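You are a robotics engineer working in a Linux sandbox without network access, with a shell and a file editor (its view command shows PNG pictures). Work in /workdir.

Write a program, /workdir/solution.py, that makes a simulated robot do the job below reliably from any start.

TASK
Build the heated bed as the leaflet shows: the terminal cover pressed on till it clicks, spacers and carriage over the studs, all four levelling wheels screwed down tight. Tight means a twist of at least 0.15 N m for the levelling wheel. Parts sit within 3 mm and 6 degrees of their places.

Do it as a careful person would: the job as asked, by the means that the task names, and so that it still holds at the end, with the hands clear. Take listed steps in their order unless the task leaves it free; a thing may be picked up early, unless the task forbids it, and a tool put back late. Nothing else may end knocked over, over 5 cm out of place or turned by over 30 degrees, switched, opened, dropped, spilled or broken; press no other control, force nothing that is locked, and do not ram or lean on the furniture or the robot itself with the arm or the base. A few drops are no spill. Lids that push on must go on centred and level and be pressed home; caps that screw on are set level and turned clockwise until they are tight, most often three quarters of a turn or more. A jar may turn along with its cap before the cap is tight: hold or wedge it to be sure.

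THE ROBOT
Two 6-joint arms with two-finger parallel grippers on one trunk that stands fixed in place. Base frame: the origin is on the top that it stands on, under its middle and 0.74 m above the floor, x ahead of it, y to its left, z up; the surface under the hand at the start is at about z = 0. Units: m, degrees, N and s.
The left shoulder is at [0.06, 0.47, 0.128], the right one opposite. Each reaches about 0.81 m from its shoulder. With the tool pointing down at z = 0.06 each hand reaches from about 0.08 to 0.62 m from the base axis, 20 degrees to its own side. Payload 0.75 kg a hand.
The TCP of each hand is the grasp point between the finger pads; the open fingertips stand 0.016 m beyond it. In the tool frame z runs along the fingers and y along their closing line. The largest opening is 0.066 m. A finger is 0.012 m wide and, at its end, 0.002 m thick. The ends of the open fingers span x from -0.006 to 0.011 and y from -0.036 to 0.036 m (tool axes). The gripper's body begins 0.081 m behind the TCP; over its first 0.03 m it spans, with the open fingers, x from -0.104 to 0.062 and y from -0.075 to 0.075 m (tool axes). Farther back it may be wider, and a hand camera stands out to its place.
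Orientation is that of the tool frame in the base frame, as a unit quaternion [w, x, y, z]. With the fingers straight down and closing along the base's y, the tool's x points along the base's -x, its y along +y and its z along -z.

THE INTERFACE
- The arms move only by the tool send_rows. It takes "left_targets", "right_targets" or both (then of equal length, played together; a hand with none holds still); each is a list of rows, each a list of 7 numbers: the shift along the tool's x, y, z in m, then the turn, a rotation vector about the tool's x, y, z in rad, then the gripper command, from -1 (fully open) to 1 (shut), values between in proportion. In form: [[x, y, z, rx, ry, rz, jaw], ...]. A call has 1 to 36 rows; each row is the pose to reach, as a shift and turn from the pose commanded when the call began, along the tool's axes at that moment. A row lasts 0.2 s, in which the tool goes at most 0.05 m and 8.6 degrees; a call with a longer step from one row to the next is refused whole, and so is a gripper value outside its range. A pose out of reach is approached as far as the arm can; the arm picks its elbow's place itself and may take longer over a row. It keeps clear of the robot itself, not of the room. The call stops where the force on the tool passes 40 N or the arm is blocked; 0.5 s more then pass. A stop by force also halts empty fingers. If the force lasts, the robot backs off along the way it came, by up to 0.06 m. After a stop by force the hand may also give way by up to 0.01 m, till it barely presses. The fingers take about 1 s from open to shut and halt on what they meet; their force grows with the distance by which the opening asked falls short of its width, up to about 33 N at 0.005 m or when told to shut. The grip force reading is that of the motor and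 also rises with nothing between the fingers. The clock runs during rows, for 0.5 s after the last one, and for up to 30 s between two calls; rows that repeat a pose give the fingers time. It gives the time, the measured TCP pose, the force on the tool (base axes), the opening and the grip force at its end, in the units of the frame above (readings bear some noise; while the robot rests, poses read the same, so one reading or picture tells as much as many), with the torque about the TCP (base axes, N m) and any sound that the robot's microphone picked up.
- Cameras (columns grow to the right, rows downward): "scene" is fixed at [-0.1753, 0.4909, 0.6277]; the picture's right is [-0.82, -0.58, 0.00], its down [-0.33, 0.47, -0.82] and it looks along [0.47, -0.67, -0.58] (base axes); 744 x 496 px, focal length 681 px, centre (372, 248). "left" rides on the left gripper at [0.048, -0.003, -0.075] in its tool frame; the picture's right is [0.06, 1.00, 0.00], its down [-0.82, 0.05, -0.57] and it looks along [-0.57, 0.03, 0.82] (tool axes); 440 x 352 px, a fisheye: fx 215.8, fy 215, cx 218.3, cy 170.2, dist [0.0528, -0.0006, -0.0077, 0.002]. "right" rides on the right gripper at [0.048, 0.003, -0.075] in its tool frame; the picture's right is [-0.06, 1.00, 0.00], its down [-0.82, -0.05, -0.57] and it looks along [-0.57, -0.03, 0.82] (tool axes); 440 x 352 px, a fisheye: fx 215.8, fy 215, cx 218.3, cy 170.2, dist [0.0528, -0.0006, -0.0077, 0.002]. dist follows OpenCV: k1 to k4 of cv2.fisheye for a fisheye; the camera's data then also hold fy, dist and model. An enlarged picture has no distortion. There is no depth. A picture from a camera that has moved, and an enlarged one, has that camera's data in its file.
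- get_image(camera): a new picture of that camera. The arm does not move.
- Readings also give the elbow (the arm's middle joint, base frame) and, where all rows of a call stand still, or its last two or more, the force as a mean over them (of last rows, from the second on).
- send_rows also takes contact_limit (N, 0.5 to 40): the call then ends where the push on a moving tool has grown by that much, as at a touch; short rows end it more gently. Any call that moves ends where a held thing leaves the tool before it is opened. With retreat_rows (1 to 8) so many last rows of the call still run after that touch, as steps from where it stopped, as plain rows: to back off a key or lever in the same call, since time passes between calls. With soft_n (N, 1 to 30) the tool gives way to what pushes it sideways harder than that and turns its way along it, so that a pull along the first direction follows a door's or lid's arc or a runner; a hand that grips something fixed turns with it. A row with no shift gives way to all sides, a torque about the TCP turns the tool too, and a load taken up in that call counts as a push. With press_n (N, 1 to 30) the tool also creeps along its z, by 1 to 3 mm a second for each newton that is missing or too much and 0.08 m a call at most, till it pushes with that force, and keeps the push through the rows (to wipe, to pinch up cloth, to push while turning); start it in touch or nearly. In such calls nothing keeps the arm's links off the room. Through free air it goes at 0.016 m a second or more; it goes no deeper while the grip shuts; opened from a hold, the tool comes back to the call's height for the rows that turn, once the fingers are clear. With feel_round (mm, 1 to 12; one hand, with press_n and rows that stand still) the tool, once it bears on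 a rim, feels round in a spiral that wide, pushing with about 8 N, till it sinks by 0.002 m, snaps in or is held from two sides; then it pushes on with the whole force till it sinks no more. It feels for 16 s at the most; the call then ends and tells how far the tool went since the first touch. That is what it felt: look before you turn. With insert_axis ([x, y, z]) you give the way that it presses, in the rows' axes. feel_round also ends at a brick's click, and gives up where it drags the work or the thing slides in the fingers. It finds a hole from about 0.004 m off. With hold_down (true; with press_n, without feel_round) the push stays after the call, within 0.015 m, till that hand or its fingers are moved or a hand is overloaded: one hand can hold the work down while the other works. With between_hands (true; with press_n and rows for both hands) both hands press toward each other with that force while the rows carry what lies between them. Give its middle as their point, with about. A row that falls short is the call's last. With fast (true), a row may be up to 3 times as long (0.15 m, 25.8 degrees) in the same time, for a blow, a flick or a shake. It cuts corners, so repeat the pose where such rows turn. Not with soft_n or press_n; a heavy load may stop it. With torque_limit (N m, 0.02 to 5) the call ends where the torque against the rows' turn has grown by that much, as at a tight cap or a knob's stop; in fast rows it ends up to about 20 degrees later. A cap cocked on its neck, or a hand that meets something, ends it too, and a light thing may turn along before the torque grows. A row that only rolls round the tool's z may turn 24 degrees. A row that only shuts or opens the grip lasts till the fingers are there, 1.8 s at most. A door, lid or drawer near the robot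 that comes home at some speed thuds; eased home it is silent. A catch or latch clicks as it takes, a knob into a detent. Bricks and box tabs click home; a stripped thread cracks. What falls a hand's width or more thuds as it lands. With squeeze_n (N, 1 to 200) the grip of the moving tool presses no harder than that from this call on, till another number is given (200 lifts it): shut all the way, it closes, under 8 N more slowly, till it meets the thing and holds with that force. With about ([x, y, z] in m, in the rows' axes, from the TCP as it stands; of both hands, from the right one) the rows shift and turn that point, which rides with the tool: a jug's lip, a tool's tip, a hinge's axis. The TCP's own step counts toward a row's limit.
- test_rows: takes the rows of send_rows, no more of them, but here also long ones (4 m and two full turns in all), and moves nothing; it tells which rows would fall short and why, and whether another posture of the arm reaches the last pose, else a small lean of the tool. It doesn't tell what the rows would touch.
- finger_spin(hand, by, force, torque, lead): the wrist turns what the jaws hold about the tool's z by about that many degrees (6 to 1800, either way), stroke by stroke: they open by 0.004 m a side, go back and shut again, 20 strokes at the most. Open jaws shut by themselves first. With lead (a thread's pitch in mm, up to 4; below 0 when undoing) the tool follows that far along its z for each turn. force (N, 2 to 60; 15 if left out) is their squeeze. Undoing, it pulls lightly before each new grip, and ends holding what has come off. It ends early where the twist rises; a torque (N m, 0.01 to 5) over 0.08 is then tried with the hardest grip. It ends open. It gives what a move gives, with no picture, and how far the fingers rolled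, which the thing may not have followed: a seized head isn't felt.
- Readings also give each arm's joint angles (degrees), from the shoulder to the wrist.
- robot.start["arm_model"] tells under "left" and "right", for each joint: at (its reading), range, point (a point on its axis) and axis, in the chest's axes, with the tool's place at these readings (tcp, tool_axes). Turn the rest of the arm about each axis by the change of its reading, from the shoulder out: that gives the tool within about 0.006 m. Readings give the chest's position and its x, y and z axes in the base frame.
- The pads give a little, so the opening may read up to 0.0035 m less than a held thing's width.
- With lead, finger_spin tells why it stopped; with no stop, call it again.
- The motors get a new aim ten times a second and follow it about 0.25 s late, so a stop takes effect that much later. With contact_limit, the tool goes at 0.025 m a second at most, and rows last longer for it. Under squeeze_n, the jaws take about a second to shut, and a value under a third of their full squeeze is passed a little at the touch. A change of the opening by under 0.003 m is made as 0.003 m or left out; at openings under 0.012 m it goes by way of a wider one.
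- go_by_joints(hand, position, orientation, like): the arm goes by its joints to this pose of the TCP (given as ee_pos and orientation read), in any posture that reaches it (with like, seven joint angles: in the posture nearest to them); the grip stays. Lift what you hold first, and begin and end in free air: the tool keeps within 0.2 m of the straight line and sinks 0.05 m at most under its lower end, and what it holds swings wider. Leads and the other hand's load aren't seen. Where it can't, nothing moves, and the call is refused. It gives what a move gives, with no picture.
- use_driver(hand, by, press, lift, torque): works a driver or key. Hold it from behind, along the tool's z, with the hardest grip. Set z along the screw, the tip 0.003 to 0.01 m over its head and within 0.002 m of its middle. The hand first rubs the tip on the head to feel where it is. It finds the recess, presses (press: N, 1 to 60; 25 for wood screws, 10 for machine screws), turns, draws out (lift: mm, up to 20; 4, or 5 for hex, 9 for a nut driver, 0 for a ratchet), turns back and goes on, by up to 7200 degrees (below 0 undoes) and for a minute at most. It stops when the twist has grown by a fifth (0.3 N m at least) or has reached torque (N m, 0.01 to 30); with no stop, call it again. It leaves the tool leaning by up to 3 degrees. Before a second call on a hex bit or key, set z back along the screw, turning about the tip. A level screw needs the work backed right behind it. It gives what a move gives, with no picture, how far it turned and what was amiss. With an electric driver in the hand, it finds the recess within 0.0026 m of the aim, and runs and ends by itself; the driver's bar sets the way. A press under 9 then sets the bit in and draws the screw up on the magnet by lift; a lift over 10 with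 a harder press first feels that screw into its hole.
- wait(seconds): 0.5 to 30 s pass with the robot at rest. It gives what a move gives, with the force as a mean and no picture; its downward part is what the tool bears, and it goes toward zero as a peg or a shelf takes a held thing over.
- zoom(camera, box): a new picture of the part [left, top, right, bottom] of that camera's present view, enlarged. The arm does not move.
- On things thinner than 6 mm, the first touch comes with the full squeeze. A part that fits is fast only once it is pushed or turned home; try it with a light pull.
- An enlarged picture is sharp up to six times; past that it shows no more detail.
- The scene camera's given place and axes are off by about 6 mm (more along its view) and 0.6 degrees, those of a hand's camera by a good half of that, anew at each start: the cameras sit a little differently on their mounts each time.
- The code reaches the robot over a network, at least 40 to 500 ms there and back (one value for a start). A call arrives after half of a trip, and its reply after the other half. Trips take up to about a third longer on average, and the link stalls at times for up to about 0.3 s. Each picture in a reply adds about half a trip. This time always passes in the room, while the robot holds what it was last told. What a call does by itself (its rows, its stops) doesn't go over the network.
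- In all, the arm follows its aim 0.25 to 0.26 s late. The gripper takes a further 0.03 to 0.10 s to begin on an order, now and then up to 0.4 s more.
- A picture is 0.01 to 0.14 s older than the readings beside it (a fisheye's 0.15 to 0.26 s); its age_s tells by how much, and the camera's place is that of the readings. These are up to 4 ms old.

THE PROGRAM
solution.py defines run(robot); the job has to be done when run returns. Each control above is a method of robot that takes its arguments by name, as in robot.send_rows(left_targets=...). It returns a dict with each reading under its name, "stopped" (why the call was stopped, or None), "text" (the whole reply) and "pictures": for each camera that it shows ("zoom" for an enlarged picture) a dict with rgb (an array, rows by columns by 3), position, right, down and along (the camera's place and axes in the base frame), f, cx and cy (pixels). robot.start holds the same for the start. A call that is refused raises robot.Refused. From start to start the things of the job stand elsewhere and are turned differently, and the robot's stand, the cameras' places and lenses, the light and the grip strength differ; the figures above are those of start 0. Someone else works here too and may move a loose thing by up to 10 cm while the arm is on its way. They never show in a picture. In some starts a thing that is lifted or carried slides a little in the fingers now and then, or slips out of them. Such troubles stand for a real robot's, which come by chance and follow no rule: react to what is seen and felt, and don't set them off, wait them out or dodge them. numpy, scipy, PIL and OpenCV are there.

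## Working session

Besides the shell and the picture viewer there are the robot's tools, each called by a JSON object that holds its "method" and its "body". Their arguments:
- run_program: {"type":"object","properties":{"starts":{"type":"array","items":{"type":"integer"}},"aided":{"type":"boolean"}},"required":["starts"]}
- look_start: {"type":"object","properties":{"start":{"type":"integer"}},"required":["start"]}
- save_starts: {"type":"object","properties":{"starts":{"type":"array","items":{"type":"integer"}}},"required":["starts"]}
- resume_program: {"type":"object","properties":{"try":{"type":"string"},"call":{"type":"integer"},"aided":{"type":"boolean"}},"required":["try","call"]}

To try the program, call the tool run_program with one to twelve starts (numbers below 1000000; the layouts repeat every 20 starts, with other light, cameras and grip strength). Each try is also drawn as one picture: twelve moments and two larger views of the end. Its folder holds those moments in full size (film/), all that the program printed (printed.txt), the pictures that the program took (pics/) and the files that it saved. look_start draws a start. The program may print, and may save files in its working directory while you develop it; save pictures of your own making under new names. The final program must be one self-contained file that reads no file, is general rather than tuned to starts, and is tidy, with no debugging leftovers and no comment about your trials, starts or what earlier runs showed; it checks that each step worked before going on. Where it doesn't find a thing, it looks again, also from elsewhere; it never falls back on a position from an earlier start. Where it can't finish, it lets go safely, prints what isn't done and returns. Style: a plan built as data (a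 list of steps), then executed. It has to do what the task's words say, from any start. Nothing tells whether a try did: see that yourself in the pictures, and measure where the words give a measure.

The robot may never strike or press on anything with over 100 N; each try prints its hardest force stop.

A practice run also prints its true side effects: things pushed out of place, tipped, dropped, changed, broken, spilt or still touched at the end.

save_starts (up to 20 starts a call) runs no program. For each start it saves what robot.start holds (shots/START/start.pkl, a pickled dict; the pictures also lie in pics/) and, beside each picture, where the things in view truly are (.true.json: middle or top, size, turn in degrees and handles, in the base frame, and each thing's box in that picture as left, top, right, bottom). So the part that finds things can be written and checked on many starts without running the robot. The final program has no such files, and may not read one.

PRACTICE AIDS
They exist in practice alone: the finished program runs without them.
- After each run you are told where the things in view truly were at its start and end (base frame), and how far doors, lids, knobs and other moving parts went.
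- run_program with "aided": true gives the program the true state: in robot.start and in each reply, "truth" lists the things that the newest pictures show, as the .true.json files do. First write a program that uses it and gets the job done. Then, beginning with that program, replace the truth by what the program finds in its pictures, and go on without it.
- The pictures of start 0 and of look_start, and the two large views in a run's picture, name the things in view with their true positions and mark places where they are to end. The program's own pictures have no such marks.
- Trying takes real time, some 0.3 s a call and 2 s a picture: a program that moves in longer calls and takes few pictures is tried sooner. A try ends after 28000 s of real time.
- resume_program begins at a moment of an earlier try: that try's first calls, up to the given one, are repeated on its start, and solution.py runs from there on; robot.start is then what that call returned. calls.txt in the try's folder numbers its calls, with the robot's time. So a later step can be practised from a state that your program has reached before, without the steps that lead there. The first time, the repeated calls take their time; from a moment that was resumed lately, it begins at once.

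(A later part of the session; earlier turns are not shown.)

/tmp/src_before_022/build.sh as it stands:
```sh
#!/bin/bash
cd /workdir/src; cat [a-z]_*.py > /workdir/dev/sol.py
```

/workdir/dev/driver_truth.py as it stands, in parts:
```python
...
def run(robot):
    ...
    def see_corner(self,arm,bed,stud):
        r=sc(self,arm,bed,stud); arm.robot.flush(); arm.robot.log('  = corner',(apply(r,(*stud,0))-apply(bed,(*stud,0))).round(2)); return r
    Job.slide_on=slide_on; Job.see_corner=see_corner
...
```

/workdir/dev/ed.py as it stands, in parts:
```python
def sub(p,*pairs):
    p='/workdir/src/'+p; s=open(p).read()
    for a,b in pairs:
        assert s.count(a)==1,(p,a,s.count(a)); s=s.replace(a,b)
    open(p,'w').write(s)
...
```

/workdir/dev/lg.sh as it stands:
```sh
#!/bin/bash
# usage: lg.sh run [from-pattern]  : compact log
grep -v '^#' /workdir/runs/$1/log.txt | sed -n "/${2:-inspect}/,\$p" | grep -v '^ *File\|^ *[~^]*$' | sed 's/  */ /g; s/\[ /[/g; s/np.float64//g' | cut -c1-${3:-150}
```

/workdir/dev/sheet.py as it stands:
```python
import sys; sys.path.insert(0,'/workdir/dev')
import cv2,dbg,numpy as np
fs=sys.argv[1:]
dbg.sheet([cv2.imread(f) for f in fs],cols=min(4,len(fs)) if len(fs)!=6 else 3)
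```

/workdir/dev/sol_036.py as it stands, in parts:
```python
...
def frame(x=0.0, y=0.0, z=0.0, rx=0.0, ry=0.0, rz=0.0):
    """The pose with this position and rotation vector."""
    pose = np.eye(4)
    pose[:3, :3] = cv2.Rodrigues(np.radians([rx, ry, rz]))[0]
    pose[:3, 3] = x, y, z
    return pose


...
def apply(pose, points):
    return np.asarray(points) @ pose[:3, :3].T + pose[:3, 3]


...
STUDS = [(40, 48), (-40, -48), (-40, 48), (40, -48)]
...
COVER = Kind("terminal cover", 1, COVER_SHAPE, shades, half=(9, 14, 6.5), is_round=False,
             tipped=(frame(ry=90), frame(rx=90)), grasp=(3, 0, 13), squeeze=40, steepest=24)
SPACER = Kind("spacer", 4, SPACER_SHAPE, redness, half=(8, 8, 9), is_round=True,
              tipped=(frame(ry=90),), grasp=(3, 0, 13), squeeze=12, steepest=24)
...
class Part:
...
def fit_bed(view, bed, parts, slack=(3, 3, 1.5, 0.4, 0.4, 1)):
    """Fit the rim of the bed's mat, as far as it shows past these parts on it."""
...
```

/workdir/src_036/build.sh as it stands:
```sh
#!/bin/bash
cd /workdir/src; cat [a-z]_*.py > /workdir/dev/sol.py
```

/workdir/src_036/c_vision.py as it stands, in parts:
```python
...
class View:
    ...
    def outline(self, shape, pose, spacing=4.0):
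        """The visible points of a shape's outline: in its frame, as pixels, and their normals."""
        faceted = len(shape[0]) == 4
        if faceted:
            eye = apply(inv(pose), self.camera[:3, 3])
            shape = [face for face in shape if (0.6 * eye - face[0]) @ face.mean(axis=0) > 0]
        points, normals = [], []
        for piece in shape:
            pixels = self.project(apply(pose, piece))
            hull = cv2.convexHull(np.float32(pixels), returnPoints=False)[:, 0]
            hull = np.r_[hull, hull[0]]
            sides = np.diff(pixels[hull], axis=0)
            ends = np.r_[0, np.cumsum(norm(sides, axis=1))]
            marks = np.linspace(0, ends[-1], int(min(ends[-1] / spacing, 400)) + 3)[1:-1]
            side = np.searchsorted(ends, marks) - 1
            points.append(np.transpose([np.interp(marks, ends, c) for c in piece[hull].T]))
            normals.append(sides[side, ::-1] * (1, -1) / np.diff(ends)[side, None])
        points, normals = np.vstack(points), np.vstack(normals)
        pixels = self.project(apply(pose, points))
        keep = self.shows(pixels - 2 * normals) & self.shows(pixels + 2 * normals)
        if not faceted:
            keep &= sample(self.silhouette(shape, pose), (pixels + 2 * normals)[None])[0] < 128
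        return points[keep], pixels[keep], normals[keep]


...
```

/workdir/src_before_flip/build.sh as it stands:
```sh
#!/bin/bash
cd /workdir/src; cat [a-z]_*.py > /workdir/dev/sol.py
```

{"method": "run_program", "body": {"starts": [34,43,36,32], "aided": true}}

```text
start 34: the program ran to its end; ended at 496 s after 307 calls; force stops 0; side effects: none; picture: runs/037_start34/film.png
truly, at the start (base frame, m): silicone spacer middle [0.218, 0.22, 0.009], turned 159.0 degrees; silicone spacer middle [0.201, 0.113, 0.009], turned -107.0 degrees; silicone spacer middle [0.288, 0.15, 0.019], turned 36.0 degrees; silicone spacer middle [0.302, 0.104, 0.019], turned 79.0 degrees; bed carriage middle [0.4, 0.157, 0.019], turned -108.0 degrees; terminal cover middle [0.219, -0.044, 0.014], turned -170.0 degrees; levelling wheel middle [0.448, -0.273, 0.016], turned -40.0 degrees; levelling wheel middle [0.379, -0.258, 0.016], turned 163.0 degrees; levelling wheel middle [0.454, -0.02, 0.016], turned -11.0 degrees; levelling wheel middle [0.417, -0.16, 0.016], turned -168.0 degrees; heated bed middle [0.35, -0.06, 0.027], turned -90.0 degrees; bed kit board middle [0.35, -0.06, 0.008], turned -90.0 degrees; teal t-shirt middle [0.365, 0.423, 0.039], its own corners (two of the hem, then the upper outer ends) [[0.361, 0.343, 0.006], [0.342, 0.419, 0.005], [0.464, 0.44, 0.005], [0.292, 0.363, 0.007]], the middle of its top edge [0.418, 0.514, 0.005], 17% lying open; heated bed leaflet middle [0.636, -0.136, 0.133], turned -95.0 degrees; washing tub middle [0.375, 0.415, 0.03], turned 0.0 degrees; folded teal t-shirt middle [0.322, -0.5, 0.052], turned -90.0 degrees
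truly, at the end (base frame, m): silicone spacer middle [0.392, -0.108, 0.023], turned -41.0 degrees; silicone spacer middle [0.391, -0.012, 0.023], turned -127.0 degrees; silicone spacer middle [0.31, -0.014, 0.023], turned -75.0 degrees; silicone spacer middle [0.312, -0.109, 0.023], turned -138.0 degrees; bed carriage middle [0.351, -0.061, 0.04], turned 91.0 degrees; terminal cover middle [0.397, -0.06, 0.02], turned 91.0 degrees; levelling wheel middle [0.448, -0.273, 0.016], turned -40.0 degrees; levelling wheel middle [0.379, -0.258, 0.016], turned 163.0 degrees; levelling wheel middle [0.454, -0.02, 0.016], turned -11.0 degrees; levelling wheel middle [0.417, -0.16, 0.016], turned -168.0 degrees; teal t-shirt middle [0.365, 0.423, 0.039], its own corners (two of the hem, then the upper outer ends) [[0.361, 0.343, 0.006], [0.342, 0.419, 0.005], [0.464, 0.44, 0.005], [0.292, 0.363, 0.007]], the middle of its top edge [0.418, 0.514, 0.005], 17% lying open; folded teal t-shirt middle [0.322, -0.5, 0.052], turned -90.0 degrees; washing tub middle [0.375, 0.415, 0.03], turned 0.0 degrees; folded teal t-shirt middle [0.333, -0.501, 0.031], turned -89.0 degrees; folded teal t-shirt middle [0.324, -0.498, 0.01], turned -91.0 degrees; heated bed middle [0.351, -0.06, 0.027], turned -89.0 degrees
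The bed is built.

start 43: the program ran to its end; ended at 620 s after 338 calls; force stops 0; side effects: none; picture: runs/037_start43/film.png
truly, at the start (base frame, m): silicone spacer middle [0.301, 0.223, 0.009], turned 175.0 degrees; silicone spacer middle [0.25, -0.061, 0.019], turned -4.0 degrees; silicone spacer middle [0.203, 0.128, 0.009], turned 62.0 degrees; silicone spacer middle [0.184, -0.183, 0.009], turned 31.0 degrees; bed carriage middle [0.39, 0.12, 0.019], turned -84.0 degrees; terminal cover middle [0.245, -0.237, 0.017], turned -173.0 degrees; levelling wheel middle [0.335, -0.172, 0.016], turned 56.0 degrees; levelling wheel middle [0.318, -0.28, 0.016], turned -67.0 degrees; levelling wheel middle [0.452, -0.202, 0.016], turned -81.0 degrees; levelling wheel middle [0.452, -0.13, 0.016], turned -33.0 degrees; heated bed middle [0.35, -0.06, 0.027], turned -90.0 degrees; bed kit board middle [0.35, -0.06, 0.008], turned -90.0 degrees; heated bed leaflet middle [0.617, -0.04, 0.133], turned -84.0 degrees; folded teal t-shirt middle [0.322, -0.5, 0.052], turned -90.0 degrees; folded teal t-shirt middle [0.333, -0.501, 0.031], turned -89.0 degrees; folded teal t-shirt middle [0.324, -0.498, 0.01], turned -91.0 degrees
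truly, at the end (base frame, m): silicone spacer middle [0.392, -0.107, 0.023], turned 116.0 degrees; silicone spacer middle [0.312, -0.107, 0.023], turned 85.0 degrees; silicone spacer middle [0.311, -0.011, 0.023], turned -130.0 degrees; silicone spacer middle [0.391, -0.012, 0.023], turned 27.0 degrees; bed carriage middle [0.352, -0.06, 0.04], turned -90.0 degrees; terminal cover middle [0.398, -0.06, 0.02], turned 90.0 degrees; levelling wheel middle [0.335, -0.172, 0.016], turned 56.0 degrees; levelling wheel middle [0.318, -0.28, 0.016], turned -67.0 degrees; levelling wheel middle [0.452, -0.202, 0.016], turned -81.0 degrees; levelling wheel middle [0.452, -0.13, 0.016], turned -33.0 degrees; teal t-shirt middle [0.365, 0.423, 0.039], its own corners (two of the hem, then the upper outer ends) [[0.361, 0.343, 0.006], [0.342, 0.419, 0.005], [0.464, 0.44, 0.005], [0.292, 0.363, 0.007]], the middle of its top edge [0.418, 0.514, 0.005], 17% lying open; folded teal t-shirt middle [0.322, -0.5, 0.052], turned -90.0 degrees; washing tub middle [0.375, 0.415, 0.03], turned 0.0 degrees; folded teal t-shirt middle [0.333, -0.501, 0.031], turned -89.0 degrees; folded teal t-shirt middle [0.324, -0.498, 0.01], turned -91.0 degrees; heated bed middle [0.352, -0.06, 0.027], turned -90.0 degrees
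The bed is built.

start 36: the program ran to its end; ended at 516 s after 314 calls; force stops 0; side effects: none; picture: runs/037_start36/film.png
truly, at the start (base frame, m): silicone spacer middle [0.405, 0.223, 0.008], turned -179.0 degrees; silicone spacer middle [0.266, -0.023, 0.019], turned 173.0 degrees; silicone spacer middle [0.239, -0.065, 0.019], turned 122.0 degrees; silicone spacer middle [0.272, 0.138, 0.019], turned 21.0 degrees; bed carriage middle [0.381, 0.083, 0.019], turned -84.0 degrees; terminal cover middle [0.244, 0.033, 0.017], turned 37.0 degrees; levelling wheel middle [0.467, -0.274, 0.016], turned -108.0 degrees; levelling wheel middle [0.329, -0.177, 0.016], turned 19.0 degrees; levelling wheel middle [0.447, -0.184, 0.016], turned 124.0 degrees; levelling wheel middle [0.391, -0.194, 0.016], turned 3.0 degrees; heated bed middle [0.35, -0.06, 0.027], turned -90.0 degrees; bed kit board middle [0.35, -0.06, 0.008], turned -90.0 degrees; folded teal t-shirt middle [0.322, -0.5, 0.052], turned -90.0 degrees; folded teal t-shirt middle [0.333, -0.501, 0.031], turned -89.0 degrees; teal t-shirt middle [0.365, 0.423, 0.039], its own corners (two of the hem, then the upper outer ends) [[0.361, 0.343, 0.006], [0.342, 0.419, 0.005], [0.464, 0.44, 0.005], [0.292, 0.363, 0.007]], the middle of its top edge [0.418, 0.514, 0.005], 17% lying open; folded teal t-shirt middle [0.324, -0.498, 0.01], turned -91.0 degrees
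truly, at the end (base frame, m): silicone spacer middle [0.391, -0.106, 0.023], turned -20.0 degrees; silicone spacer middle [0.311, -0.107, 0.023], turned -96.0 degrees; silicone spacer middle [0.391, -0.01, 0.023], turned 117.0 degrees; silicone spacer middle [0.311, -0.011, 0.023], turned -101.0 degrees; bed carriage middle [0.352, -0.059, 0.04], turned -90.0 degrees; terminal cover middle [0.397, -0.059, 0.02], turned -90.0 degrees; levelling wheel middle [0.467, -0.274, 0.016], turned -108.0 degrees; levelling wheel middle [0.329, -0.177, 0.016], turned 19.0 degrees; levelling wheel middle [0.447, -0.184, 0.016], turned 124.0 degrees; levelling wheel middle [0.391, -0.194, 0.016], turned 3.0 degrees; teal t-shirt middle [0.365, 0.423, 0.039], its own corners (two of the hem, then the upper outer ends) [[0.361, 0.343, 0.006], [0.342, 0.419, 0.005], [0.464, 0.44, 0.005], [0.292, 0.363, 0.007]], the middle of its top edge [0.418, 0.514, 0.005], 17% lying open; folded teal t-shirt middle [0.322, -0.5, 0.052], turned -90.0 degrees; washing tub middle [0.375, 0.415, 0.03], turned 0.0 degrees; folded teal t-shirt middle [0.333, -0.501, 0.031], turned -89.0 degrees; folded teal t-shirt middle [0.324, -0.498, 0.01], turned -91.0 degrees; heated bed middle [0.351, -0.059, 0.027], turned -90.0 degrees
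The bed is built.

start 32: the program ran to its end; ended at 559 s after 305 calls; force stops 0; side effects: none; picture: runs/037_start32/film.png
truly, at the start (base frame, m): silicone spacer middle [0.284, 0.22, 0.009], turned 20.0 degrees; silicone spacer middle [0.265, 0.093, 0.019], turned 1.0 degrees; silicone spacer middle [0.208, -0.003, 0.009], turned 113.0 degrees; silicone spacer middle [0.297, 0.102, 0.019], turned -147.0 degrees; bed carriage middle [0.405, 0.141, 0.019], turned -67.0 degrees; terminal cover middle [0.259, -0.238, 0.017], turned 97.0 degrees; levelling wheel middle [0.308, -0.254, 0.016], turned 71.0 degrees; levelling wheel middle [0.453, -0.169, 0.016], turned -112.0 degrees; levelling wheel middle [0.473, -0.257, 0.016], turned 87.0 degrees; levelling wheel middle [0.403, -0.28, 0.016], turned -21.0 degrees; heated bed middle [0.35, -0.06, 0.027], turned -90.0 degrees; bed kit board middle [0.35, -0.06, 0.008], turned -90.0 degrees; heated bed leaflet middle [0.647, -0.006, 0.133], turned -92.0 degrees; teal t-shirt middle [0.365, 0.423, 0.039], its own corners (two of the hem, then the upper outer ends) [[0.361, 0.343, 0.006], [0.342, 0.419, 0.005], [0.464, 0.44, 0.005], [0.292, 0.363, 0.007]], the middle of its top edge [0.418, 0.514, 0.005], 17% lying open; washing tub middle [0.375, 0.415, 0.03], turned 0.0 degrees; folded teal t-shirt middle [0.322, -0.5, 0.052], turned -90.0 degrees
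truly, at the end (base frame, m): silicone spacer middle [0.392, -0.108, 0.023], turned -101.0 degrees; silicone spacer middle [0.312, -0.108, 0.023], turned 151.0 degrees; silicone spacer middle [0.392, -0.013, 0.023], turned 158.0 degrees; silicone spacer middle [0.311, -0.012, 0.023], turned 47.0 degrees; bed carriage middle [0.351, -0.06, 0.04], turned -90.0 degrees; terminal cover middle [0.397, -0.06, 0.02], turned 90.0 degrees; levelling wheel middle [0.308, -0.254, 0.016], turned 71.0 degrees; levelling wheel middle [0.453, -0.169, 0.016], turned -112.0 degrees; levelling wheel middle [0.473, -0.257, 0.016], turned 87.0 degrees; levelling wheel middle [0.403, -0.28, 0.016], turned -21.0 degrees; teal t-shirt middle [0.365, 0.423, 0.039], its own corners (two of the hem, then the upper outer ends) [[0.361, 0.343, 0.006], [0.342, 0.419, 0.005], [0.464, 0.44, 0.005], [0.292, 0.363, 0.007]], the middle of its top edge [0.418, 0.514, 0.005], 17% lying open; folded teal t-shirt middle [0.322, -0.5, 0.052], turned -90.0 degrees; washing tub middle [0.375, 0.415, 0.03], turned 0.0 degrees; folded teal t-shirt middle [0.333, -0.501, 0.031], turned -89.0 degrees; folded teal t-shirt middle [0.324, -0.498, 0.01], turned -91.0 degrees; heated bed middle [0.351, -0.06, 0.027], turned -90.0 degrees
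The bed is built.
```

```bash
cd /workdir && python3 dev/lu.py runs/037*/log.txt; grep -h "= truth\|= corner" runs/037*/log.txt | sed 's/  */ /g' | tr '\n' ' ' | sed 's/= corner//g; s/ = truth/ ==>/g; s/ -90.0 /\n/g; s/ -89.0 /\n/g'
```

```text
037_start32 cover r   0 held [ 0.1 -0.5] pitch -0.6 st [4] bed [-0.1  0.3] z 14.2 -0.3/2.7 0.5/1.9 1.5/5.5
037_start32 space r -10 held [ 0.1 -1.8] pitch 0.8 st [7] bed [0.2 0.4] z 14.2 1.0/2.3 5.6/12.6 W 9.8/3.9 W
037_start32 space r -20 held [-1.  -0.7] pitch 0.7 st [3] bed [0. 0.] z 13.9 -1.1/2.3 5.9/13.2 W 4.7/3.1
037_start32 space l   0 held [-2.4  0.4] pitch 0.0 st [2] bed [-0.4 -0.3] z 14.0 1.3/2.4 -0.5/2.3 2.0/5.2
037_start32 space r   0 held [-0.8 -0.3] pitch 0.0 st [2] bed [-0.1 -0.6] z 13.1 0.0/2.1 -0.2/3.2 2.3/8.7
037_start32 carri l -20 held [ 0.5 -0.1] pitch -0.5 st [1] bed [-0.2  0.2] z 13.9 0.3/2.1 6.3/12.0 W 2.9/2.4
037_start34 cover r  35 held [0.7 0. ] pitch -33.9 st [1] bed [-0.1  0.4] z 13.3 0.3/1.3 0.7/4.2 2.6/6.3
037_start34 space r -20 held [-1.3 -1.3] pitch -0.5 st [1] bed [-0.2 -0.2] z 13.7 -0.2/2.1 6.4/12.5 W 3.4/2.8
037_start34 space r -20 held [-1.9 -1.1] pitch -0.5 st [1, 1] bed [0.5 0.5] z 12.8 -1.3/2.7 0.6/3.3 0.7/3.7 3.1/9.7
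037_start34 space l   0 held [-0.4 -0.6] pitch 0.6 st [6] bed [0.4 0.1] z 12.9 0.6/2.8 -0.6/2.0 2.3/8.9
037_start34 space r   0 held [-0.2 -1.6] pitch -0.0 st [1, 1] bed [0.  0.1] z 13.8 0.5/2.8 0.9/2.3 -0.1/2.2 2.0/8.4
037_start34 carri l  20 held [ 1.3 -1. ] pitch 1.7 st [4] bed [0.9 0. ] z 14.8 1.2/1.7 -0.7/2.3 3.0/7.5
037_start36 cover r   0 held [-0.8 -1.7] pitch 0.6 st [2] bed [0. 0.] z 13.4 -0.6/2.8 0.0/3.7 1.8/5.8
037_start36 space r -10 held [-1.3  0.1] pitch 0.2 st [2, 5] bed [0.2 0.2] z 13.5 -1.5/2.3 0.3/2.8 -0.1/2.7 1.8/6.0
037_start36 space r   0 held [-0.8 -0.5] pitch 0.0 st [4, 3, 1] bed [-0.1 -0.1] z 13.7 0.0/2.3 0.1/2.0 0.6/2.8 -0.4/2.1 2.2/7.3
037_start36 space l   0 held [-0.6 -0.4] pitch 0.0 st [4, 1] bed [0.6 0.4] z 13.3 -0.0/2.6 -0.4/3.3 0.4/3.1 1.7/6.2
037_start36 space r   0 held [-1.1  1.1] pitch -0.0 st [3] bed [0.8 0.2] z 14.0 0.5/2.7 0.1/2.4 1.4/7.7
037_start36 carri l -20 held [ 0.2 -0.6] pitch 0.1 st [1, 2] bed [0.4 0.1] z 12.9 -1.8/0.2 0.4/2.2 6.7/11.8 W 2.6/3.6
037_start43 cover r   0 held [-0.8  1.6] pitch -0.0 st [3] bed [-0.3  0.2] z 14.0 -0.6/2.6 -0.1/5.3 1.8/7.4
037_start43 space r -10 held [0.8 1.5] pitch 0.2 st [7, 3] bed [0.5 2.1] z 13.9 0.5/2.8 0.5/2.9 7.7/12.1 W
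037_start43 space r -10 held [1.6 0.4] pitch -0.4 st [2, 3, 1, 1, 4, 3] bed [0.4 0.1] z 13.8 0.0/3.3 -0.4/3.0 0.3/2.5 0.1/2.5 -0.2/3.4 0.6/2.2 -0.3/2.6 3.9/7.8
037_start43 space r   0 held [-1.7 -0.1] pitch 0.0 st [2] bed [-0.3  0.3] z 14.6 0.2/2.5 -1.4/3.3 1.6/2.3
037_start43 space l   0 held [-1.6  1.1] pitch -0.0 st [2] bed [0.5 0.2] z 14.5 -0.6/2.4 6.8/11.3 W 2.7/2.5
037_start43 space r   0 held [-0.5  1.5] pitch 0.0 st [4, 4] bed [-0.1  0.1] z 13.6 -1.0/1.3 0.1/3.3 0.5/3.8 2.2/8.5
037_start43 carri l -20 held [ 0.4 -0.5] pitch 0.1 st [4] bed [ 0.  -0.1] z 14.4 0.3/1.2 -1.0/1.2 3.9/7.4
 ==> cover [-1. -1.] foot 0.026 tilt 0 yaw 90.0
  [ 0.15 0.13 -0. ]   [0.17 0.26 0. ]  ==> spacer [0. 1.] foot 0.047 tilt 2 yaw 157.0
  [-0.22 -0.06 0. ]   [0. 0. 0.]  ==> spacer [1. 0.] foot 0.045 tilt 1 yaw 150.0
  [-0.06 0.08 -0. ]   [-0.04 0.07 -0. ]  ==> spacer [0. 0.] foot 0.048 tilt 2 yaw 47.0
  [ 0.17 -0.08 0. ]   [ 0.23 -0.12 0. ]  ==> spacer [1. 0.] foot 0.049 tilt 0 yaw -100.0
 ==> carriage [1. 0.] foot 0.047 tilt 1 yaw
-90.0  ==> cover [ 0. -1.] foot 0.026 tilt 1 yaw 90.0
  [0. 0. 0.]   [0. 0. 0.]  ==> spacer [-3. 1.] foot 0.048 tilt 2 yaw -125.0
  [0. 0. 0.]   [0. 0. 0.]  ==> spacer [ 1.2 -0.3] foot 0.047 tilt 0 yaw -138.0
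  [0.12 0.2 0. ]   [0.05 0.24 0. ]  ==> spacer [-0.2 -0.3] foot 0.048 tilt 0 yaw -75.0
  [ 0.36 -0.17 0. ]   [ 0.15 -0.24 0. ]  ==> spacer [ 1.2 -0.7] foot 0.048 tilt 0 yaw -41.0
 ==> carriage [ 1. -1.] foot 0.047 tilt 1 yaw 91.0
 ==> cover [ 0. -1.] foot 0.026 tilt 0 yaw
-90.0   [0.7 0.78 0. ]   [0. 0. 0.]  ==> spacer [0. 1.] foot 0.048 tilt 0 yaw 117.0
  [-0.13 0.03 0. ]   [-0.2 -0.04 0. ]  ==> spacer [0. 0.] foot 0.047 tilt 2 yaw -96.0
  [ 0.14 0.11 -0. ]   [0.15 0.09 0. ]  ==> spacer [0. 0.] foot 0.047 tilt 1 yaw -101.0
  [ 0.17 -0.2 0. ]   [ 0.54 -0.22 0. ]  ==> spacer [0. 0.] foot 0.046 tilt 179 yaw -20.0
 ==> carriage [1. 0.] foot 0.046 tilt 2 yaw
-90.0  ==> cover [0. 0.] foot 0.026 tilt 1 yaw 90.0
  [-1.36 0.31 -0. ]   [0.17 2.08 0. ]  ==> spacer [0. 4.] foot 0.048 tilt 1 yaw 28.0
  [ 0.31 0.22 -0. ]   [0. 0. 0.]  ==> spacer [-1. 1.] foot 0.046 tilt 4 yaw 27.0
  [-0.15 0.08 -0. ]   [-0.31 0.01 0. ]  ==> spacer [1. 0.] foot 0.046 tilt 2 yaw 85.0
  [-0.02 0.41 0. ]   [-0.05 0.42 0. ]  ==> spacer [ 0. -1.] foot 0.047 tilt 0 yaw -126.0
  [0.53 0.18 0. ]   [ 0.17 -0.21 0. ]  ==> spacer [1. 0.] foot 0.047 tilt 1 yaw 116.0
 ==> carriage [ 2. -1.] foot 0.045 tilt 1 yaw
-90.0 
```

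```bash
cd /workdir && grep -h -B1 "= corner" runs/037_start34/log.txt | grep fit | head -12; python3 dev/sheet.py $(for r in 34 43; do for n in $(grep -h -B1 "= corner" runs/037_start$r/log.txt | grep -o 'fit#[0-9]*' | cut -c5- | sed -n '2p;4p;6p;8p'); do ls runs/037_start$r/fits/$(printf %04d $n)_*.png; done; done)
```

```text
   fit#124 mat n=2 score=0.00 [349.8 -60.9  14.3] d [ 0.  0.  0.  0. -0. -0.] tilt 0.5
   fit#129 mat n=2 score=0.00 [349.6 -61.1  13.7] d [ 0.  0.  0. -0.  0. -0.] tilt 0.5
   fit#161 mat n=2 score=0.00 [357.8 -70.   13.3] d [ 0.  0.  0. -0. -0. -0.] tilt 0.6
   fit#166 mat n=2 score=0.00 [358.4 -69.6  12.8] d [ 0.  0.  0. -0. -0.  0.] tilt 0.7
   fit#198 mat n=2 score=1.00 [350.9 -68.7  13.1] d [ 0.1  0.2  0.  -0.   0.  -0. ] tilt 0.8
   fit#208 mat n=2 score=1.00 [351.1 -68.8  12.9] d [ 0.   0.2  0.  -0.   0.  -0. ] tilt 0.9
   fit#255 mat n=2 score=1.00 [358.4 -63.1  13.6] d [ 0.4 -0.2  0.  -0.  -0.   0. ] tilt 0.3
   fit#260 mat n=2 score=1.00 [358.1 -62.8  13.8] d [ 0.1 -0.2  0.  -0.  -0.  -0. ] tilt 0.2
```

View /tmp/a.png

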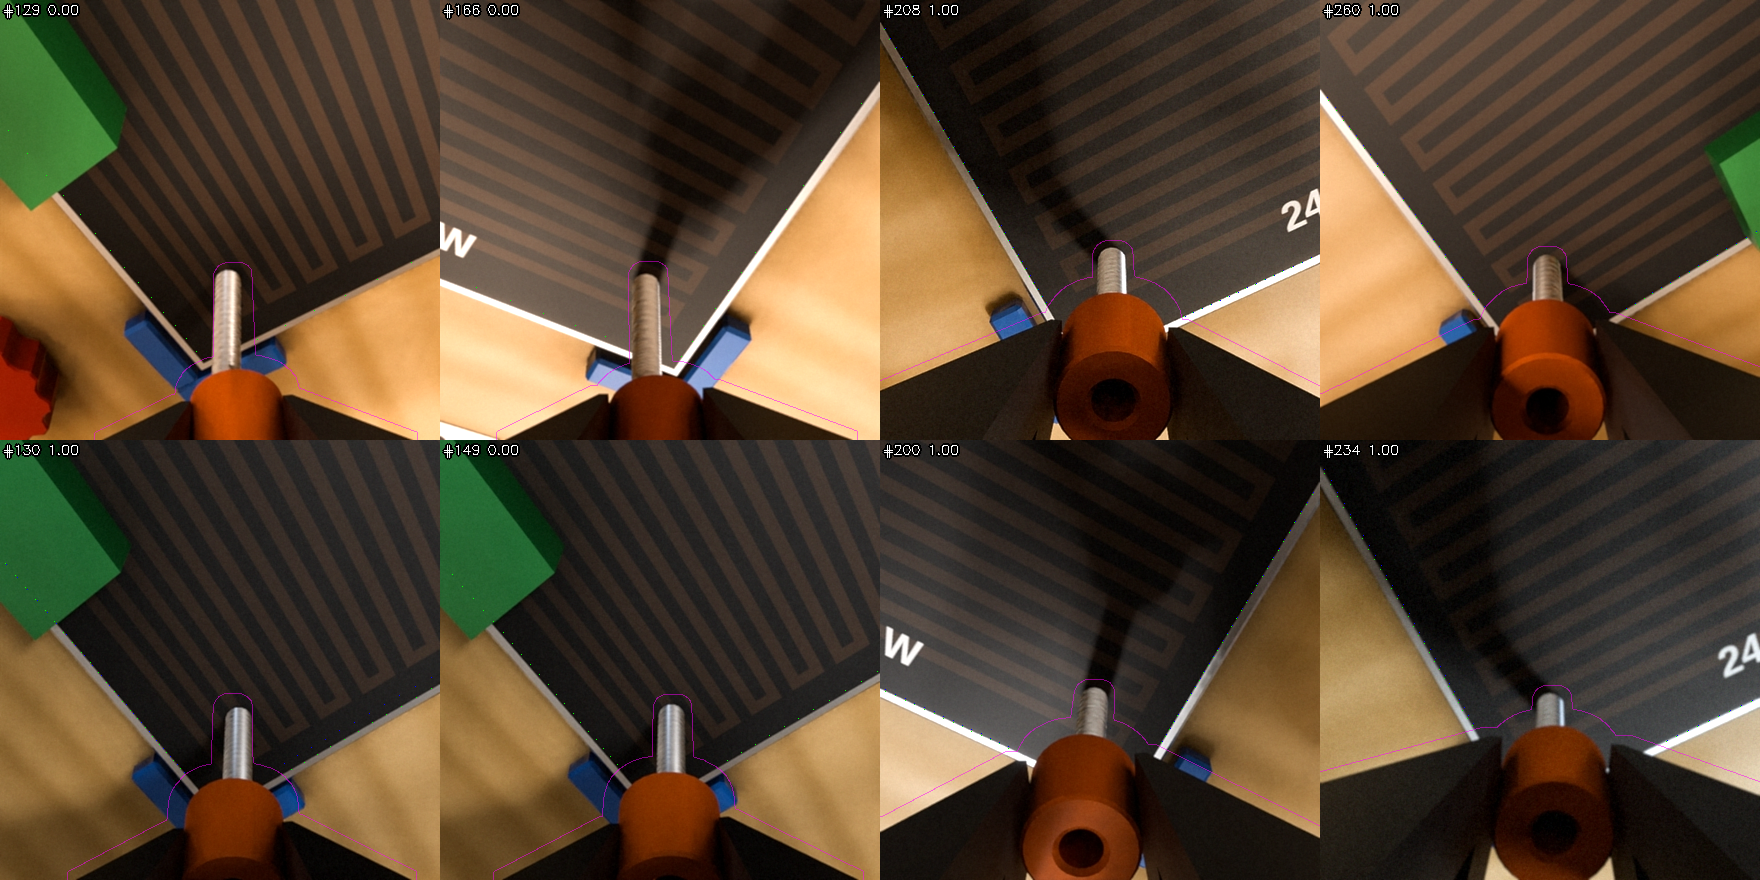

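```bash
cd /workdir && PYTHONPATH=dev python3 - <<'EOF'
from ed import *
sub('c_vision.py',("""            ends = np.r_[0, np.cumsum(norm(sides, axis=1))]
""","""            lengths = norm(sides, axis=1)
            ends = np.r_[0, np.cumsum(np.minimum(lengths, len(self.rgb)))]
"""),("sides[side, ::-1] * (1, -1) / np.diff(ends)[side, None])","sides[side, ::-1] * (1, -1) / lengths[side, None])"))
EOF
./build.sh
cat > /tmp/cmp.py <<'EOF'
import sys,pickle,re,glob; sys.path.insert(0,'/workdir/dev')
import dbg; from dbg import *
import sol_036 as old
def load(run,n):
    v,res=pickle.load(open(f'{run}/fits/{n:04d}.pkl','rb')); v.rgb=v.rgb.astype(np.float32); return v,res
for run in sorted(glob.glob('/workdir/runs/037*')):
    L=open(run+'/log.txt').read().split('\n'); k=0
    for i,l in enumerate(L):
        m=re.match(r'===== put a spacer over stud (\d)',l)
        if m: k=int(m[1])-1
        if '= truth spacer' in l: print('      ',l)
        if '= corner' in l:
            n=int(re.search(r'fit#(\d+)',L[i-1])[1]); vw,rw=load(run,n-1); vc,rc=load(run,n)
            parts=[Part(COVER,frame(46,0,6.5))]+[Part(SPACER,frame(*s,9)) for s in STUDS[:k]]
            o=rw[-1][0][0]; w,sw=fit_bed(vw,rw[0][2],parts); c,sc=fit_bed(vc,w,parts,(1.5,1.5,.05,.02,.02,.05),(3,))
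            P=lambda T:apply(T,(*STUDS[k],0))
            print(run[-2:],n,k,'f',int(vw.focal[0]),'old-close',(P(o)-P(c)).round(1),'new-close',(P(w)-P(c)).round(1),f'{sw:.2f} {sc:.2f}')
EOF
python3 /tmp/cmp.py
```

```text
32 123 0 f 206 old-close [-0.2 -0.1  0. ] new-close [-0.2 -0.1 -0. ] 0.98 1.00
32 134 0 f 185 old-close [-0.2 -0.3  0. ] new-close [-0.2 -0.2 -0. ] 0.98 1.00
         = truth spacer [0. 1.] foot 0.047 tilt 2 yaw 157.0 -90.0
32 165 1 f 190 old-close [0.2 0.1 0. ] new-close [ 0.2  0.1 -0. ] 0.96 1.00
32 172 1 f 137 old-close [0.4 0.2 0.1] new-close [ 0.4  0.1 -0. ] 0.97 1.00
         = truth spacer [1. 0.] foot 0.045 tilt 1 yaw 150.0 -90.0
32 201 2 f 282 old-close [ 0.1 -0.1 -0. ] new-close [ 0.1 -0.1  0. ] 1.00 1.00
32 207 2 f 266 old-close [ 0.  -0.1  0. ] new-close [ 0.  -0.1  0. ] 1.00 1.00
         = truth spacer [0. 0.] foot 0.048 tilt 2 yaw 47.0 -90.0
32 257 3 f 226 old-close [-0.2  0.1 -0. ] new-close [-0.2  0.1 -0. ] 1.00 1.00
32 263 3 f 202 old-close [-0.2  0.1  0. ] new-close [-0.2  0.1 -0. ] 1.00 1.00
         = truth spacer [1. 0.] foot 0.049 tilt 0 yaw -100.0 -90.0
34 124 0 f 175 old-close [15.9  7.9 -0.1] new-close [-0.5  0.   0. ] 0.97 1.00
34 129 0 f 153 old-close [-0.6  0.4  0.1] new-close [-0.5  0.3 -0. ] 0.96 1.00
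         = truth spacer [-3.  1.] foot 0.048 tilt 2 yaw -125.0 -90.0
34 161 1 f 181 old-close [ 9.1  3.4 -1.4] new-close [ 1.  -1.5 -0. ] 0.37 0.06
34 166 1 f 133 old-close [ 1.3  0.  -0.2] new-close [ 1.2  0.2 -0. ] 0.97 1.00
         = truth spacer [ 1.2 -0.3] foot 0.047 tilt 0 yaw -138.0 -89.0
34 198 2 f 244 old-close [ 4.9  8.  -0.1] new-close [-0.2 -0.2 -0. ] 0.78 0.97
34 208 2 f 225 old-close [-0.1 -0.2  0. ] new-close [-0.1 -0.2 -0. ] 1.00 1.00
         = truth spacer [-0.2 -0.3] foot 0.048 tilt 0 yaw -75.0 -89.0
34 255 3 f 225 old-close [ 5.7 -0.3 -0. ] new-close [-0.4  0.2 -0. ] 0.61 0.61
34 260 3 f 195 old-close [-0.1  0.2  0. ] new-close [-0.1  0.2 -0. ] 1.00 1.00
         = truth spacer [ 1.2 -0.7] foot 0.048 tilt 0 yaw -41.0 -89.0
36 119 0 f 207 old-close [-0.7 -0.8  0. ] new-close [-0.7 -0.8 -0. ] 0.97 1.00
36 125 0 f 185 old-close [-0.4 -0.4  0. ] new-close [-0.4 -0.3 -0. ] 0.95 1.00
         = truth spacer [0. 1.] foot 0.048 tilt 0 yaw 117.0 -90.0
36 157 1 f 240 old-close [ 0.1 -0.   0. ] new-close [ 0.1 -0.  -0. ] 0.99 1.00
36 165 1 f 218 old-close [ 0.2  0.  -0. ] new-close [ 0.2  0.  -0. ] 0.98 1.00
         = truth spacer [0. 0.] foot 0.047 tilt 2 yaw -96.0 -90.0
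36 201 2 f 227 old-close [-0.1 -0.1  0. ] new-close [-0.1 -0.1 -0. ] 1.00 1.00
36 209 2 f 211 old-close [-0.1 -0.1  0. ] new-close [-0.1 -0.1 -0. ] 1.00 1.00
         = truth spacer [0. 0.] foot 0.047 tilt 1 yaw -101.0 -90.0
36 260 3 f 235 old-close [-0.2  0.2 -0. ] new-close [-0.2  0.2 -0. ] 1.00 1.00
36 267 3 f 208 old-close [-0.5  0.2  0. ] new-close [-0.5  0.2 -0. ] 1.00 1.00
         = truth spacer [0. 0.] foot 0.046 tilt 179 yaw -20.0 -90.0
43 119 0 f 200 old-close [ 1.3 -0.3  0. ] new-close [ 1.4 -0.3  0. ] 0.98 1.00
43 130 0 f 185 old-close [-0.2 -2.1  0. ] new-close [-0.2 -2.1 -0. ] 0.97 1.00
         = truth spacer [0. 4.] foot 0.048 tilt 1 yaw 28.0 -90.0
43 143 0 f 204 old-close [-0.3 -0.2  0.1] new-close [-0.3 -0.2  0. ] 0.97 1.00
43 149 0 f 181 old-close [-0.6 -0.4  0. ] new-close [-0.6 -0.4  0. ] 0.96 1.00
         = truth spacer [-1.  1.] foot 0.046 tilt 4 yaw 27.0 -90.0
43 194 1 f 228 old-close [ 9.7  9.2 -0.3] new-close [ 0.2 -0.1 -0. ] 0.73 0.75
43 200 1 f 215 old-close [ 0.3 -0.   0. ] new-close [ 0.3 -0.  -0. ] 0.98 1.00
         = truth spacer [1. 0.] foot 0.046 tilt 2 yaw 85.0 -90.0
43 228 2 f 216 old-close [ 0.  -0.4  0. ] new-close [ 0.  -0.4 -0. ] 1.00 1.00
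43 234 2 f 200 old-close [ 0.1 -0.4  0. ] new-close [ 0.1 -0.4 -0. ] 1.00 1.00
         = truth spacer [ 0. -1.] foot 0.047 tilt 0 yaw -126.0 -90.0
43 280 3 f 229 old-close [-0.5 -0.2 -0. ] new-close [-0.5 -0.2 -0. ] 1.00 1.00
43 288 3 f 202 old-close [-0.2  0.2  0. ] new-close [-0.2  0.2 -0. ] 1.00 1.00
         = truth spacer [1. 0.] foot 0.047 tilt 1 yaw 116.0 -90.0
```

```bash
cd /workdir && dev/lg.sh 037_start43 "stud 1" | sed -n '12,75p'; grep -n "^#1[1-3][0-9] " runs/037_start43/log.txt | cut -c1-150 | sed -n '7,30p'
```

```text
> line_up spacer
 = settle 1 [-3.2 1.4 -3. -0.2 0.9 0.6]
 fit#117 spacer n=1 score=0.99 [3.7 -0.1 13.9] d [-0. 0.1 0. -0.2 -0.1 0.4] tilt 170.2
 = see_held [3.7 -0.1 13.9] axis [-0.17 0. -0.99] gap 14.6
 fit#118 mat n=3 score=0.97 [345.5 -53.5 15.6] d [0. -0. 0. 0. 0.1 -0. ] tilt 0.2
 fit#119 mat n=2 score=1.00 [344.2 -53.2 15.6] d [-1.4 0.3 -0. -0. 0. 0. ] tilt 0.2
 = corner [-1.36 0.31 -0. ]
 = settle 7 [1.5 0.2 3.2 0.5 -0.3 -0. ]
 = lower 0.5 F 2.8
 fit#128 spacer n=1 score=1.00 [4.3 -0.1 15.5] d [0.6 0. 1.6 0.2 -0.1 -0.3] tilt 170.3
 = see_held [4.3 -0.1 15.5] axis [-0.17 0.01 -0.99] gap 14.6
 fit#129 mat n=3 score=0.97 [345.8 -53.5 13.9] d [0.2 0. 0.9 0.1 0. 0.1] tilt 0.1
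 fit#130 mat n=2 score=1.00 [346. -51.4 13.9] d [0.2 2.1 0. 0. 0. -0. ] tilt 0.2
 = corner [0.17 2.08 0. ]
 = settle 3 [-0.3 -0.2 -0.5 0.1 -0.2 0. ]
 = lower 0.5 F 2.9
 fit#135 spacer n=1 score=1.00 [4.5 -0. 15.1] d [0.2 0.1 -0.4 -0.1 0. 0.1] tilt 170.3
 = see_held [4.5 -0. 15.1] axis [-0.17 0.01 -0.99] gap 15.0
 = truth spacer [0. 4.] foot 0.048 tilt 1 yaw 28.0 -90.0
 = lower 7.7 F 12.1
> wiggle
> line_up spacer
 = settle 1 [-0.4 0.4 -1. 0.1 0.2 0.1]
 fit#141 spacer n=1 score=1.00 [5.4 0. 14. ] d [0.9 0. -1.1 0.4 0.1 -0.2] tilt 170.1
 = see_held [5.4 0. 14. ] axis [-0.17 0.01 -0.99] gap 15.2
 fit#142 mat n=3 score=0.96 [345.3 -53.8 14. ] d [-0.4 -0.3 1. 0.2 0.1 -0. ] tilt 0.2
 fit#143 mat n=2 score=1.00 [345.7 -53.6 14. ] d [0.3 0.2 0. 0. 0. -0. ] tilt 0.3
 = corner [0.31 0.22 -0. ]
 = settle 2 [0.5 0. 1.7 0.1 -0.5 -0.1]
 = lower 0.0 F 3.3
 fit#147 spacer n=1 score=1.00 [5.4 0. 13.9] d [0.1 0. -0.1 0.1 0.1 -0.3] tilt 170.1
 = see_held [5.4 0. 13.9] axis [-0.17 0.02 -0.98] gap 15.2
 fit#148 mat n=3 score=0.96 [345.7 -53.7 13.8] d [0.3 0.1 0.8 0.1 0. 0. ] tilt 0.1
 fit#149 mat n=2 score=0.00 [345.7 -53.7 13.8] d [0. 0. 0. 0. -0. -0.] tilt 0.2
 = corner [0. 0. 0.]
 = settle 3 [-0.1 0. 0.9 0.2 -0. 0. ]
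 = lower -0.4 F 3.0
 fit#154 spacer n=1 score=1.00 [5.4 0. 13.9] d [0. -0. -0. -0.1 0.1 -0.2] tilt 170.0
 = see_held [5.4 0. 13.9] axis [-0.17 0.02 -0.98] gap 15.2
 = settle 1 [-0.2 0. 0.4 0. 0.1 0. ]
 = lower 0.3 F 2.5
 fit#157 spacer n=1 score=1.00 [5.4 0. 13.9] d [-0. -0. 0. -0.1 0.1 -0.1] tilt 169.9
 = see_held [5.4 0. 13.9] axis [-0.17 0.02 -0.98] gap 15.2
 = settle 1 [0. 0.2 -0.2 0.1 0.1 0.1]
 = lower 0.1 F 2.5
 fit#160 spacer n=1 score=1.00 [5.4 0. 13.9] d [-0. 0. 0. -0. 0.1 -0.2] tilt 169.9
 = see_held [5.4 0. 13.9] axis [-0.17 0.02 -0.98] gap 15.2
 = settle 4 [0.4 -0.2 0.7 0.2 -0.2 -0.1]
 = lower -0.2 F 3.4
 fit#166 spacer n=1 score=1.00 [5.3 0. 14. ] d [-0. 0. 0. -0.1 0.1 0. ] tilt 169.8
 = see_held [5.3 0. 14. ] axis [-0.18 0.01 -0.98] gap 15.2
 = settle 3 [-0.6 -0.1 -0.4 0.2 -0.2 -0. ]
 = lower 0.6 F 2.2
 = truth spacer [-1. 1.] foot 0.046 tilt 4 yaw 27.0 -90.0
 = lower -0.3 F 2.6
 = lower 3.9 F 7.8
> let_go
> see_seat spacer
 fit#177 mat n=3 score=0.97 [345.9 -53.5 13.8] d [0.2 0.2 0.8 0.1 0.1 -0. ] tilt 0.1
 fit#178 spacer n=2 score=0.90 [388.5 -8.7 23.2] d [-0.1 -0.8 0.4 0.5 0.1 -0. ] tilt 0.7
 = see_seat 0.4
checkpoint 178
===== put a spacer over stud 2
> inspect spacer
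180:#116 t=219 send_rows R8 [391.1  -7.4  79.1] F [-2.5 -2.1  1.3] Tz -0.08 gap 14.6 10.1
182:#117 zoom camera=right box=[174, 106, 245, 192]
185:#118 zoom camera=right box=[51, 0, 360, 143]
187:#119 zoom camera=right box=[148, 37, 268, 146]
190:#120 t=223 send_rows R8 [388.7  -9.2  77.2] F [0.2 0.4 1.5] Tz 0.09 gap 14.6 9.6
191:#121 t=226 send_rows R8 [389.2  -8.3  79.7] F [-0.2 -0.6  2.3] Tz 0.02 gap 14.6 9.6
192:#122 t=229 send_rows R8 [389.8  -8.6  75.7] F [1.7 3.1 2.5] Tz -0.08 gap 14.6 9.8
193:#123 t=232 send_rows R8 [388.1  -9.7  75.7] F [-3.5 -4.2  0.9] Tz 0.03 gap 14.6 9.8
194:#124 t=234 send_rows R8 [389.6  -8.   79.4] F [-2.  -2.4 -0.1] Tz -0.08 gap 14.6 9.8
195:#125 t=238 send_rows R8 [387.1  -9.8  74.5] F [-7.2 -9.1 -0.6] Tz 0.07 gap 14.6 9.8
196:#126 t=240 send_rows R8 [390.5  -8.4  80.8] F [-1.9 -0.3  1.5] Tz 0.06 gap 14.6 9.9
198:#127 t=242 send_rows R3 [391.   -7.9  72.6] F [1.4 1.  2.8] Tz 0.03 gap 14.6 9.3
200:#128 zoom camera=right box=[174, 106, 245, 192]
203:#129 zoom camera=right box=[47, 0, 373, 144]
205:#130 zoom camera=right box=[148, 38, 271, 149]
208:#131 t=246 send_rows R9 [391.   -4.7  80.5] F [ 0.1 -0.8  3. ] Tz -0.06 gap 15.0 11.4
209:#132 t=249 send_rows R8 [391.5  -5.5  78.9] F [0.6 2.  3.1] Tz -0.08 gap 15.0 11.3
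210:#133 t=251 send_rows R8 [390.6  -6.7  77.3] F [-0.7 -0.4  2.2] Tz -0.03 gap 15.0 11.8
212:#134 t=252 send_rows R2 [390.9  -6.3  72.8] F [1.7 1.8 2.9] Tz -0.04 gap 15.0 11.2
214:#135 zoom camera=right box=[175, 104, 245, 189]
218:#136 t=255 send_rows R5 [391.9  -5.   68.2] F [ 0.9  3.5 12.1] Tz -0.04 gap 15.4 11.6
221:#137 t=258 send_rows R13 [392.2  -4.7  68.3] F [-4.6 -5.9  5.9] Tz 0.04 gap 15.2 11.6
222:#138 t=260 send_rows R7 [391.8  -5.8 100.5] F [-1.7 -2.6 -3.7] Tz -0.05 gap 15.2 11.4
224:#139 t=262 send_rows R2 [391.7  -7.2  96.9] F [7.3 9.7 1.9] Tz -0.04 gap 15.2 11.2
```

```bash
cd /workdir && python3 dev/sheet.py runs/037_start43/fits/0{117,118,119,128,129,130,134,142}_*.png
```

```text
[ WARN:0@0.486] global loadsave.cpp:275 findDecoder imread_('runs/037_start43/fits/0134_*.png'): can't open/read file: check file path/integrity
Traceback (most recent call last):
  File "/workdir/dev/sheet.py", line 4, in <module>
    dbg.sheet([cv2.imread(f) for f in fs],cols=min(4,len(fs)) if len(fs)!=6 else 3)
    ~~~~~~~~~^^^^^^^^^^^^^^^^^^^^^^^^^^^^^^^^^^^^^^^^^^^^^^^^^^^^^^^^^^^^^^^^^^^^^^
  File "/workdir/dev/dbg.py", line 23, in sheet
    t=np.zeros((440,440,3),np.uint8); t[:im.shape[0],:im.shape[1]]=im[:440,:440]; out.append(t if size==440 else cv2.resize(t,(size,size),interpolation=cv2.INTER_AREA))
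                                                                   ~~^^^^^^^^^^^
TypeError: 'NoneType' object is not subscriptable
```

View /tmp/a.png

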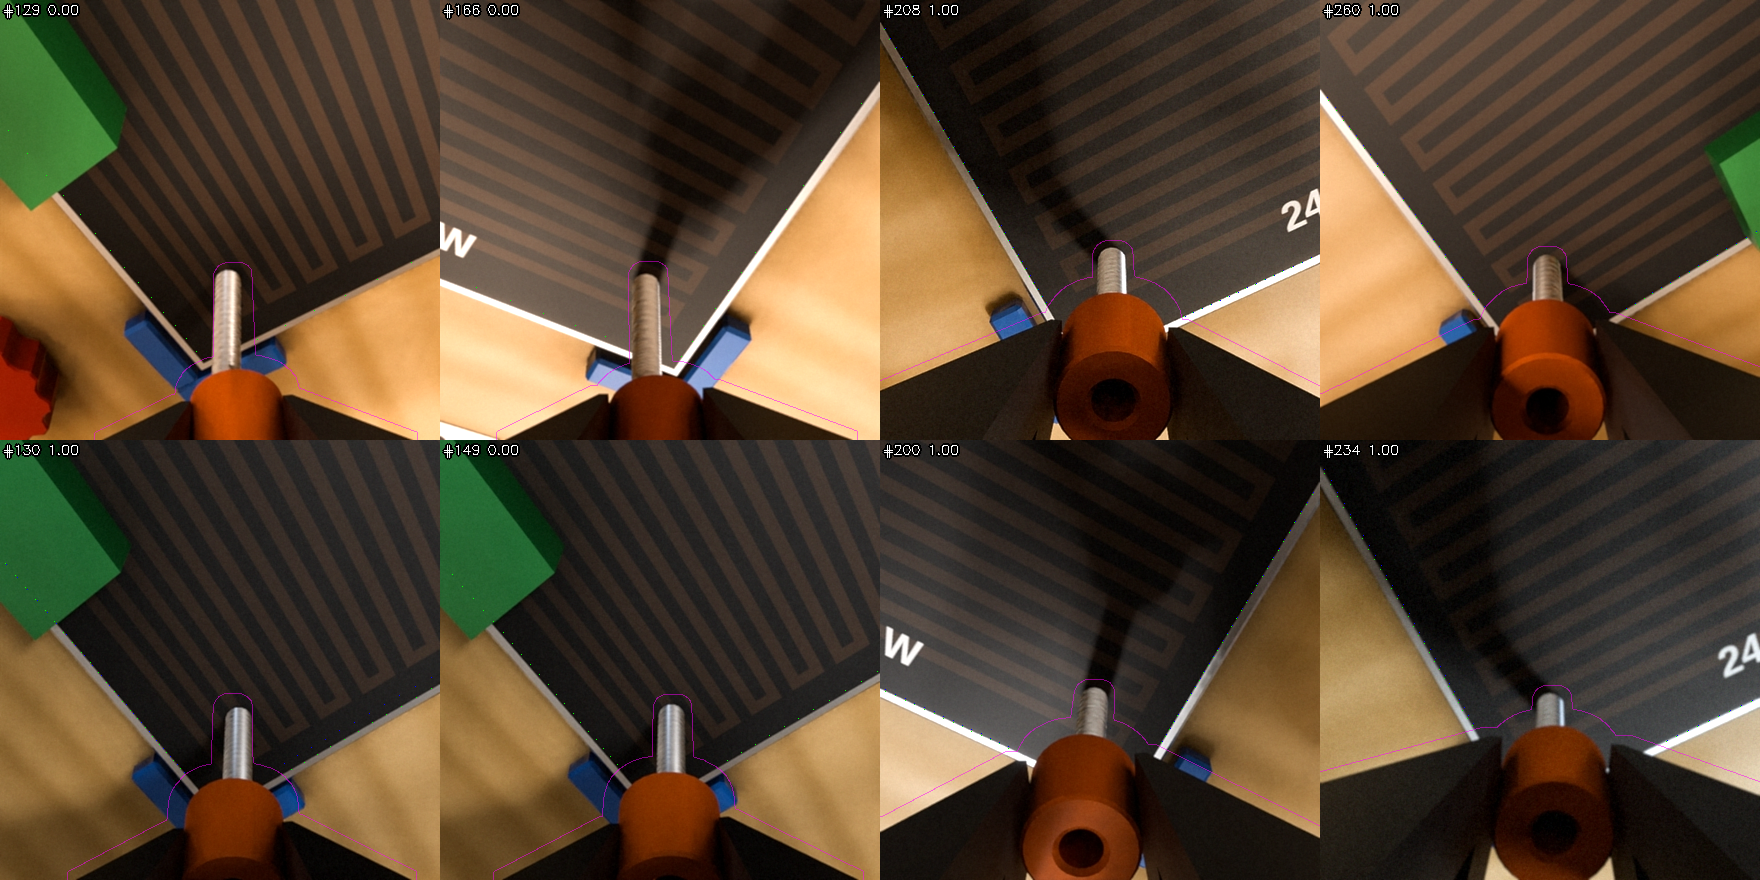

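```bash
cd /workdir && ls runs/037_start43/pics | grep json | tr '\n' ' ' | cut -c1-900; echo; sed -n '112,140p' runs/037_start43/calls.txt | cut -c1-170
```

```text
000_left.json 000_right.json 000_scene.json 004_zoom.json 022_right.json 025_zoom.json 027_zoom.json 031_zoom.json 037_zoom.json 055_zoom.json 058_zoom.json 062_zoom.json 068_right.json 070_right.json 073_right.json 077_left.json 079_left.json 083_right.json 084_zoom.json 088_zoom.json 094_zoom.json 099_zoom.json 100_zoom.json 106_zoom.json 107_zoom.json 126_zoom.json 127_zoom.json 130_right.json 131_zoom.json 134_zoom.json 140_zoom.json 143_zoom.json 145_zoom.json 146_zoom.json 156_zoom.json 157_zoom.json 158_zoom.json 164_zoom.json 171_zoom.json 172_zoom.json 173_zoom.json 177_zoom.json 178_zoom.json 179_zoom.json 185_zoom.json 188_zoom.json 192_zoom.json 198_zoom.json 210_zoom.json 211_zoom.json 214_right.json 215_zoom.json 218_zoom.json 224_zoom.json 227_zoom.json 228_zoom.json 229_zoom.json 233_zoom.json 234_zoom.json 236_zoom.json 243_zoom.json 244_zoom.json 250_left.json 251_zoom.

112 209.7 s send_rows
113 211.4 s send_rows
114 211.7 s zoom
115 216.2 s send_rows
116 219.0 s send_rows
117 219.3 s zoom
118 219.8 s zoom
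119 220.3 s zoom
120 223.4 s send_rows
121 225.8 s send_rows
122 228.8 s send_rows
123 231.8 s send_rows
124 234.5 s send_rows
125 237.6 s send_rows
126 240.5 s send_rows
127 242.0 s send_rows
128 242.3 s zoom
129 242.8 s zoom
130 243.5 s zoom
131 246.3 s send_rows
132 248.7 s send_rows
133 251.2 s send_rows
134 252.4 s send_rows
135 252.8 s zoom
136 254.7 s send_rows
137 258.1 s send_rows
138 260.3 s send_rows
139 261.5 s send_rows
140 263.9 s send_rows
```

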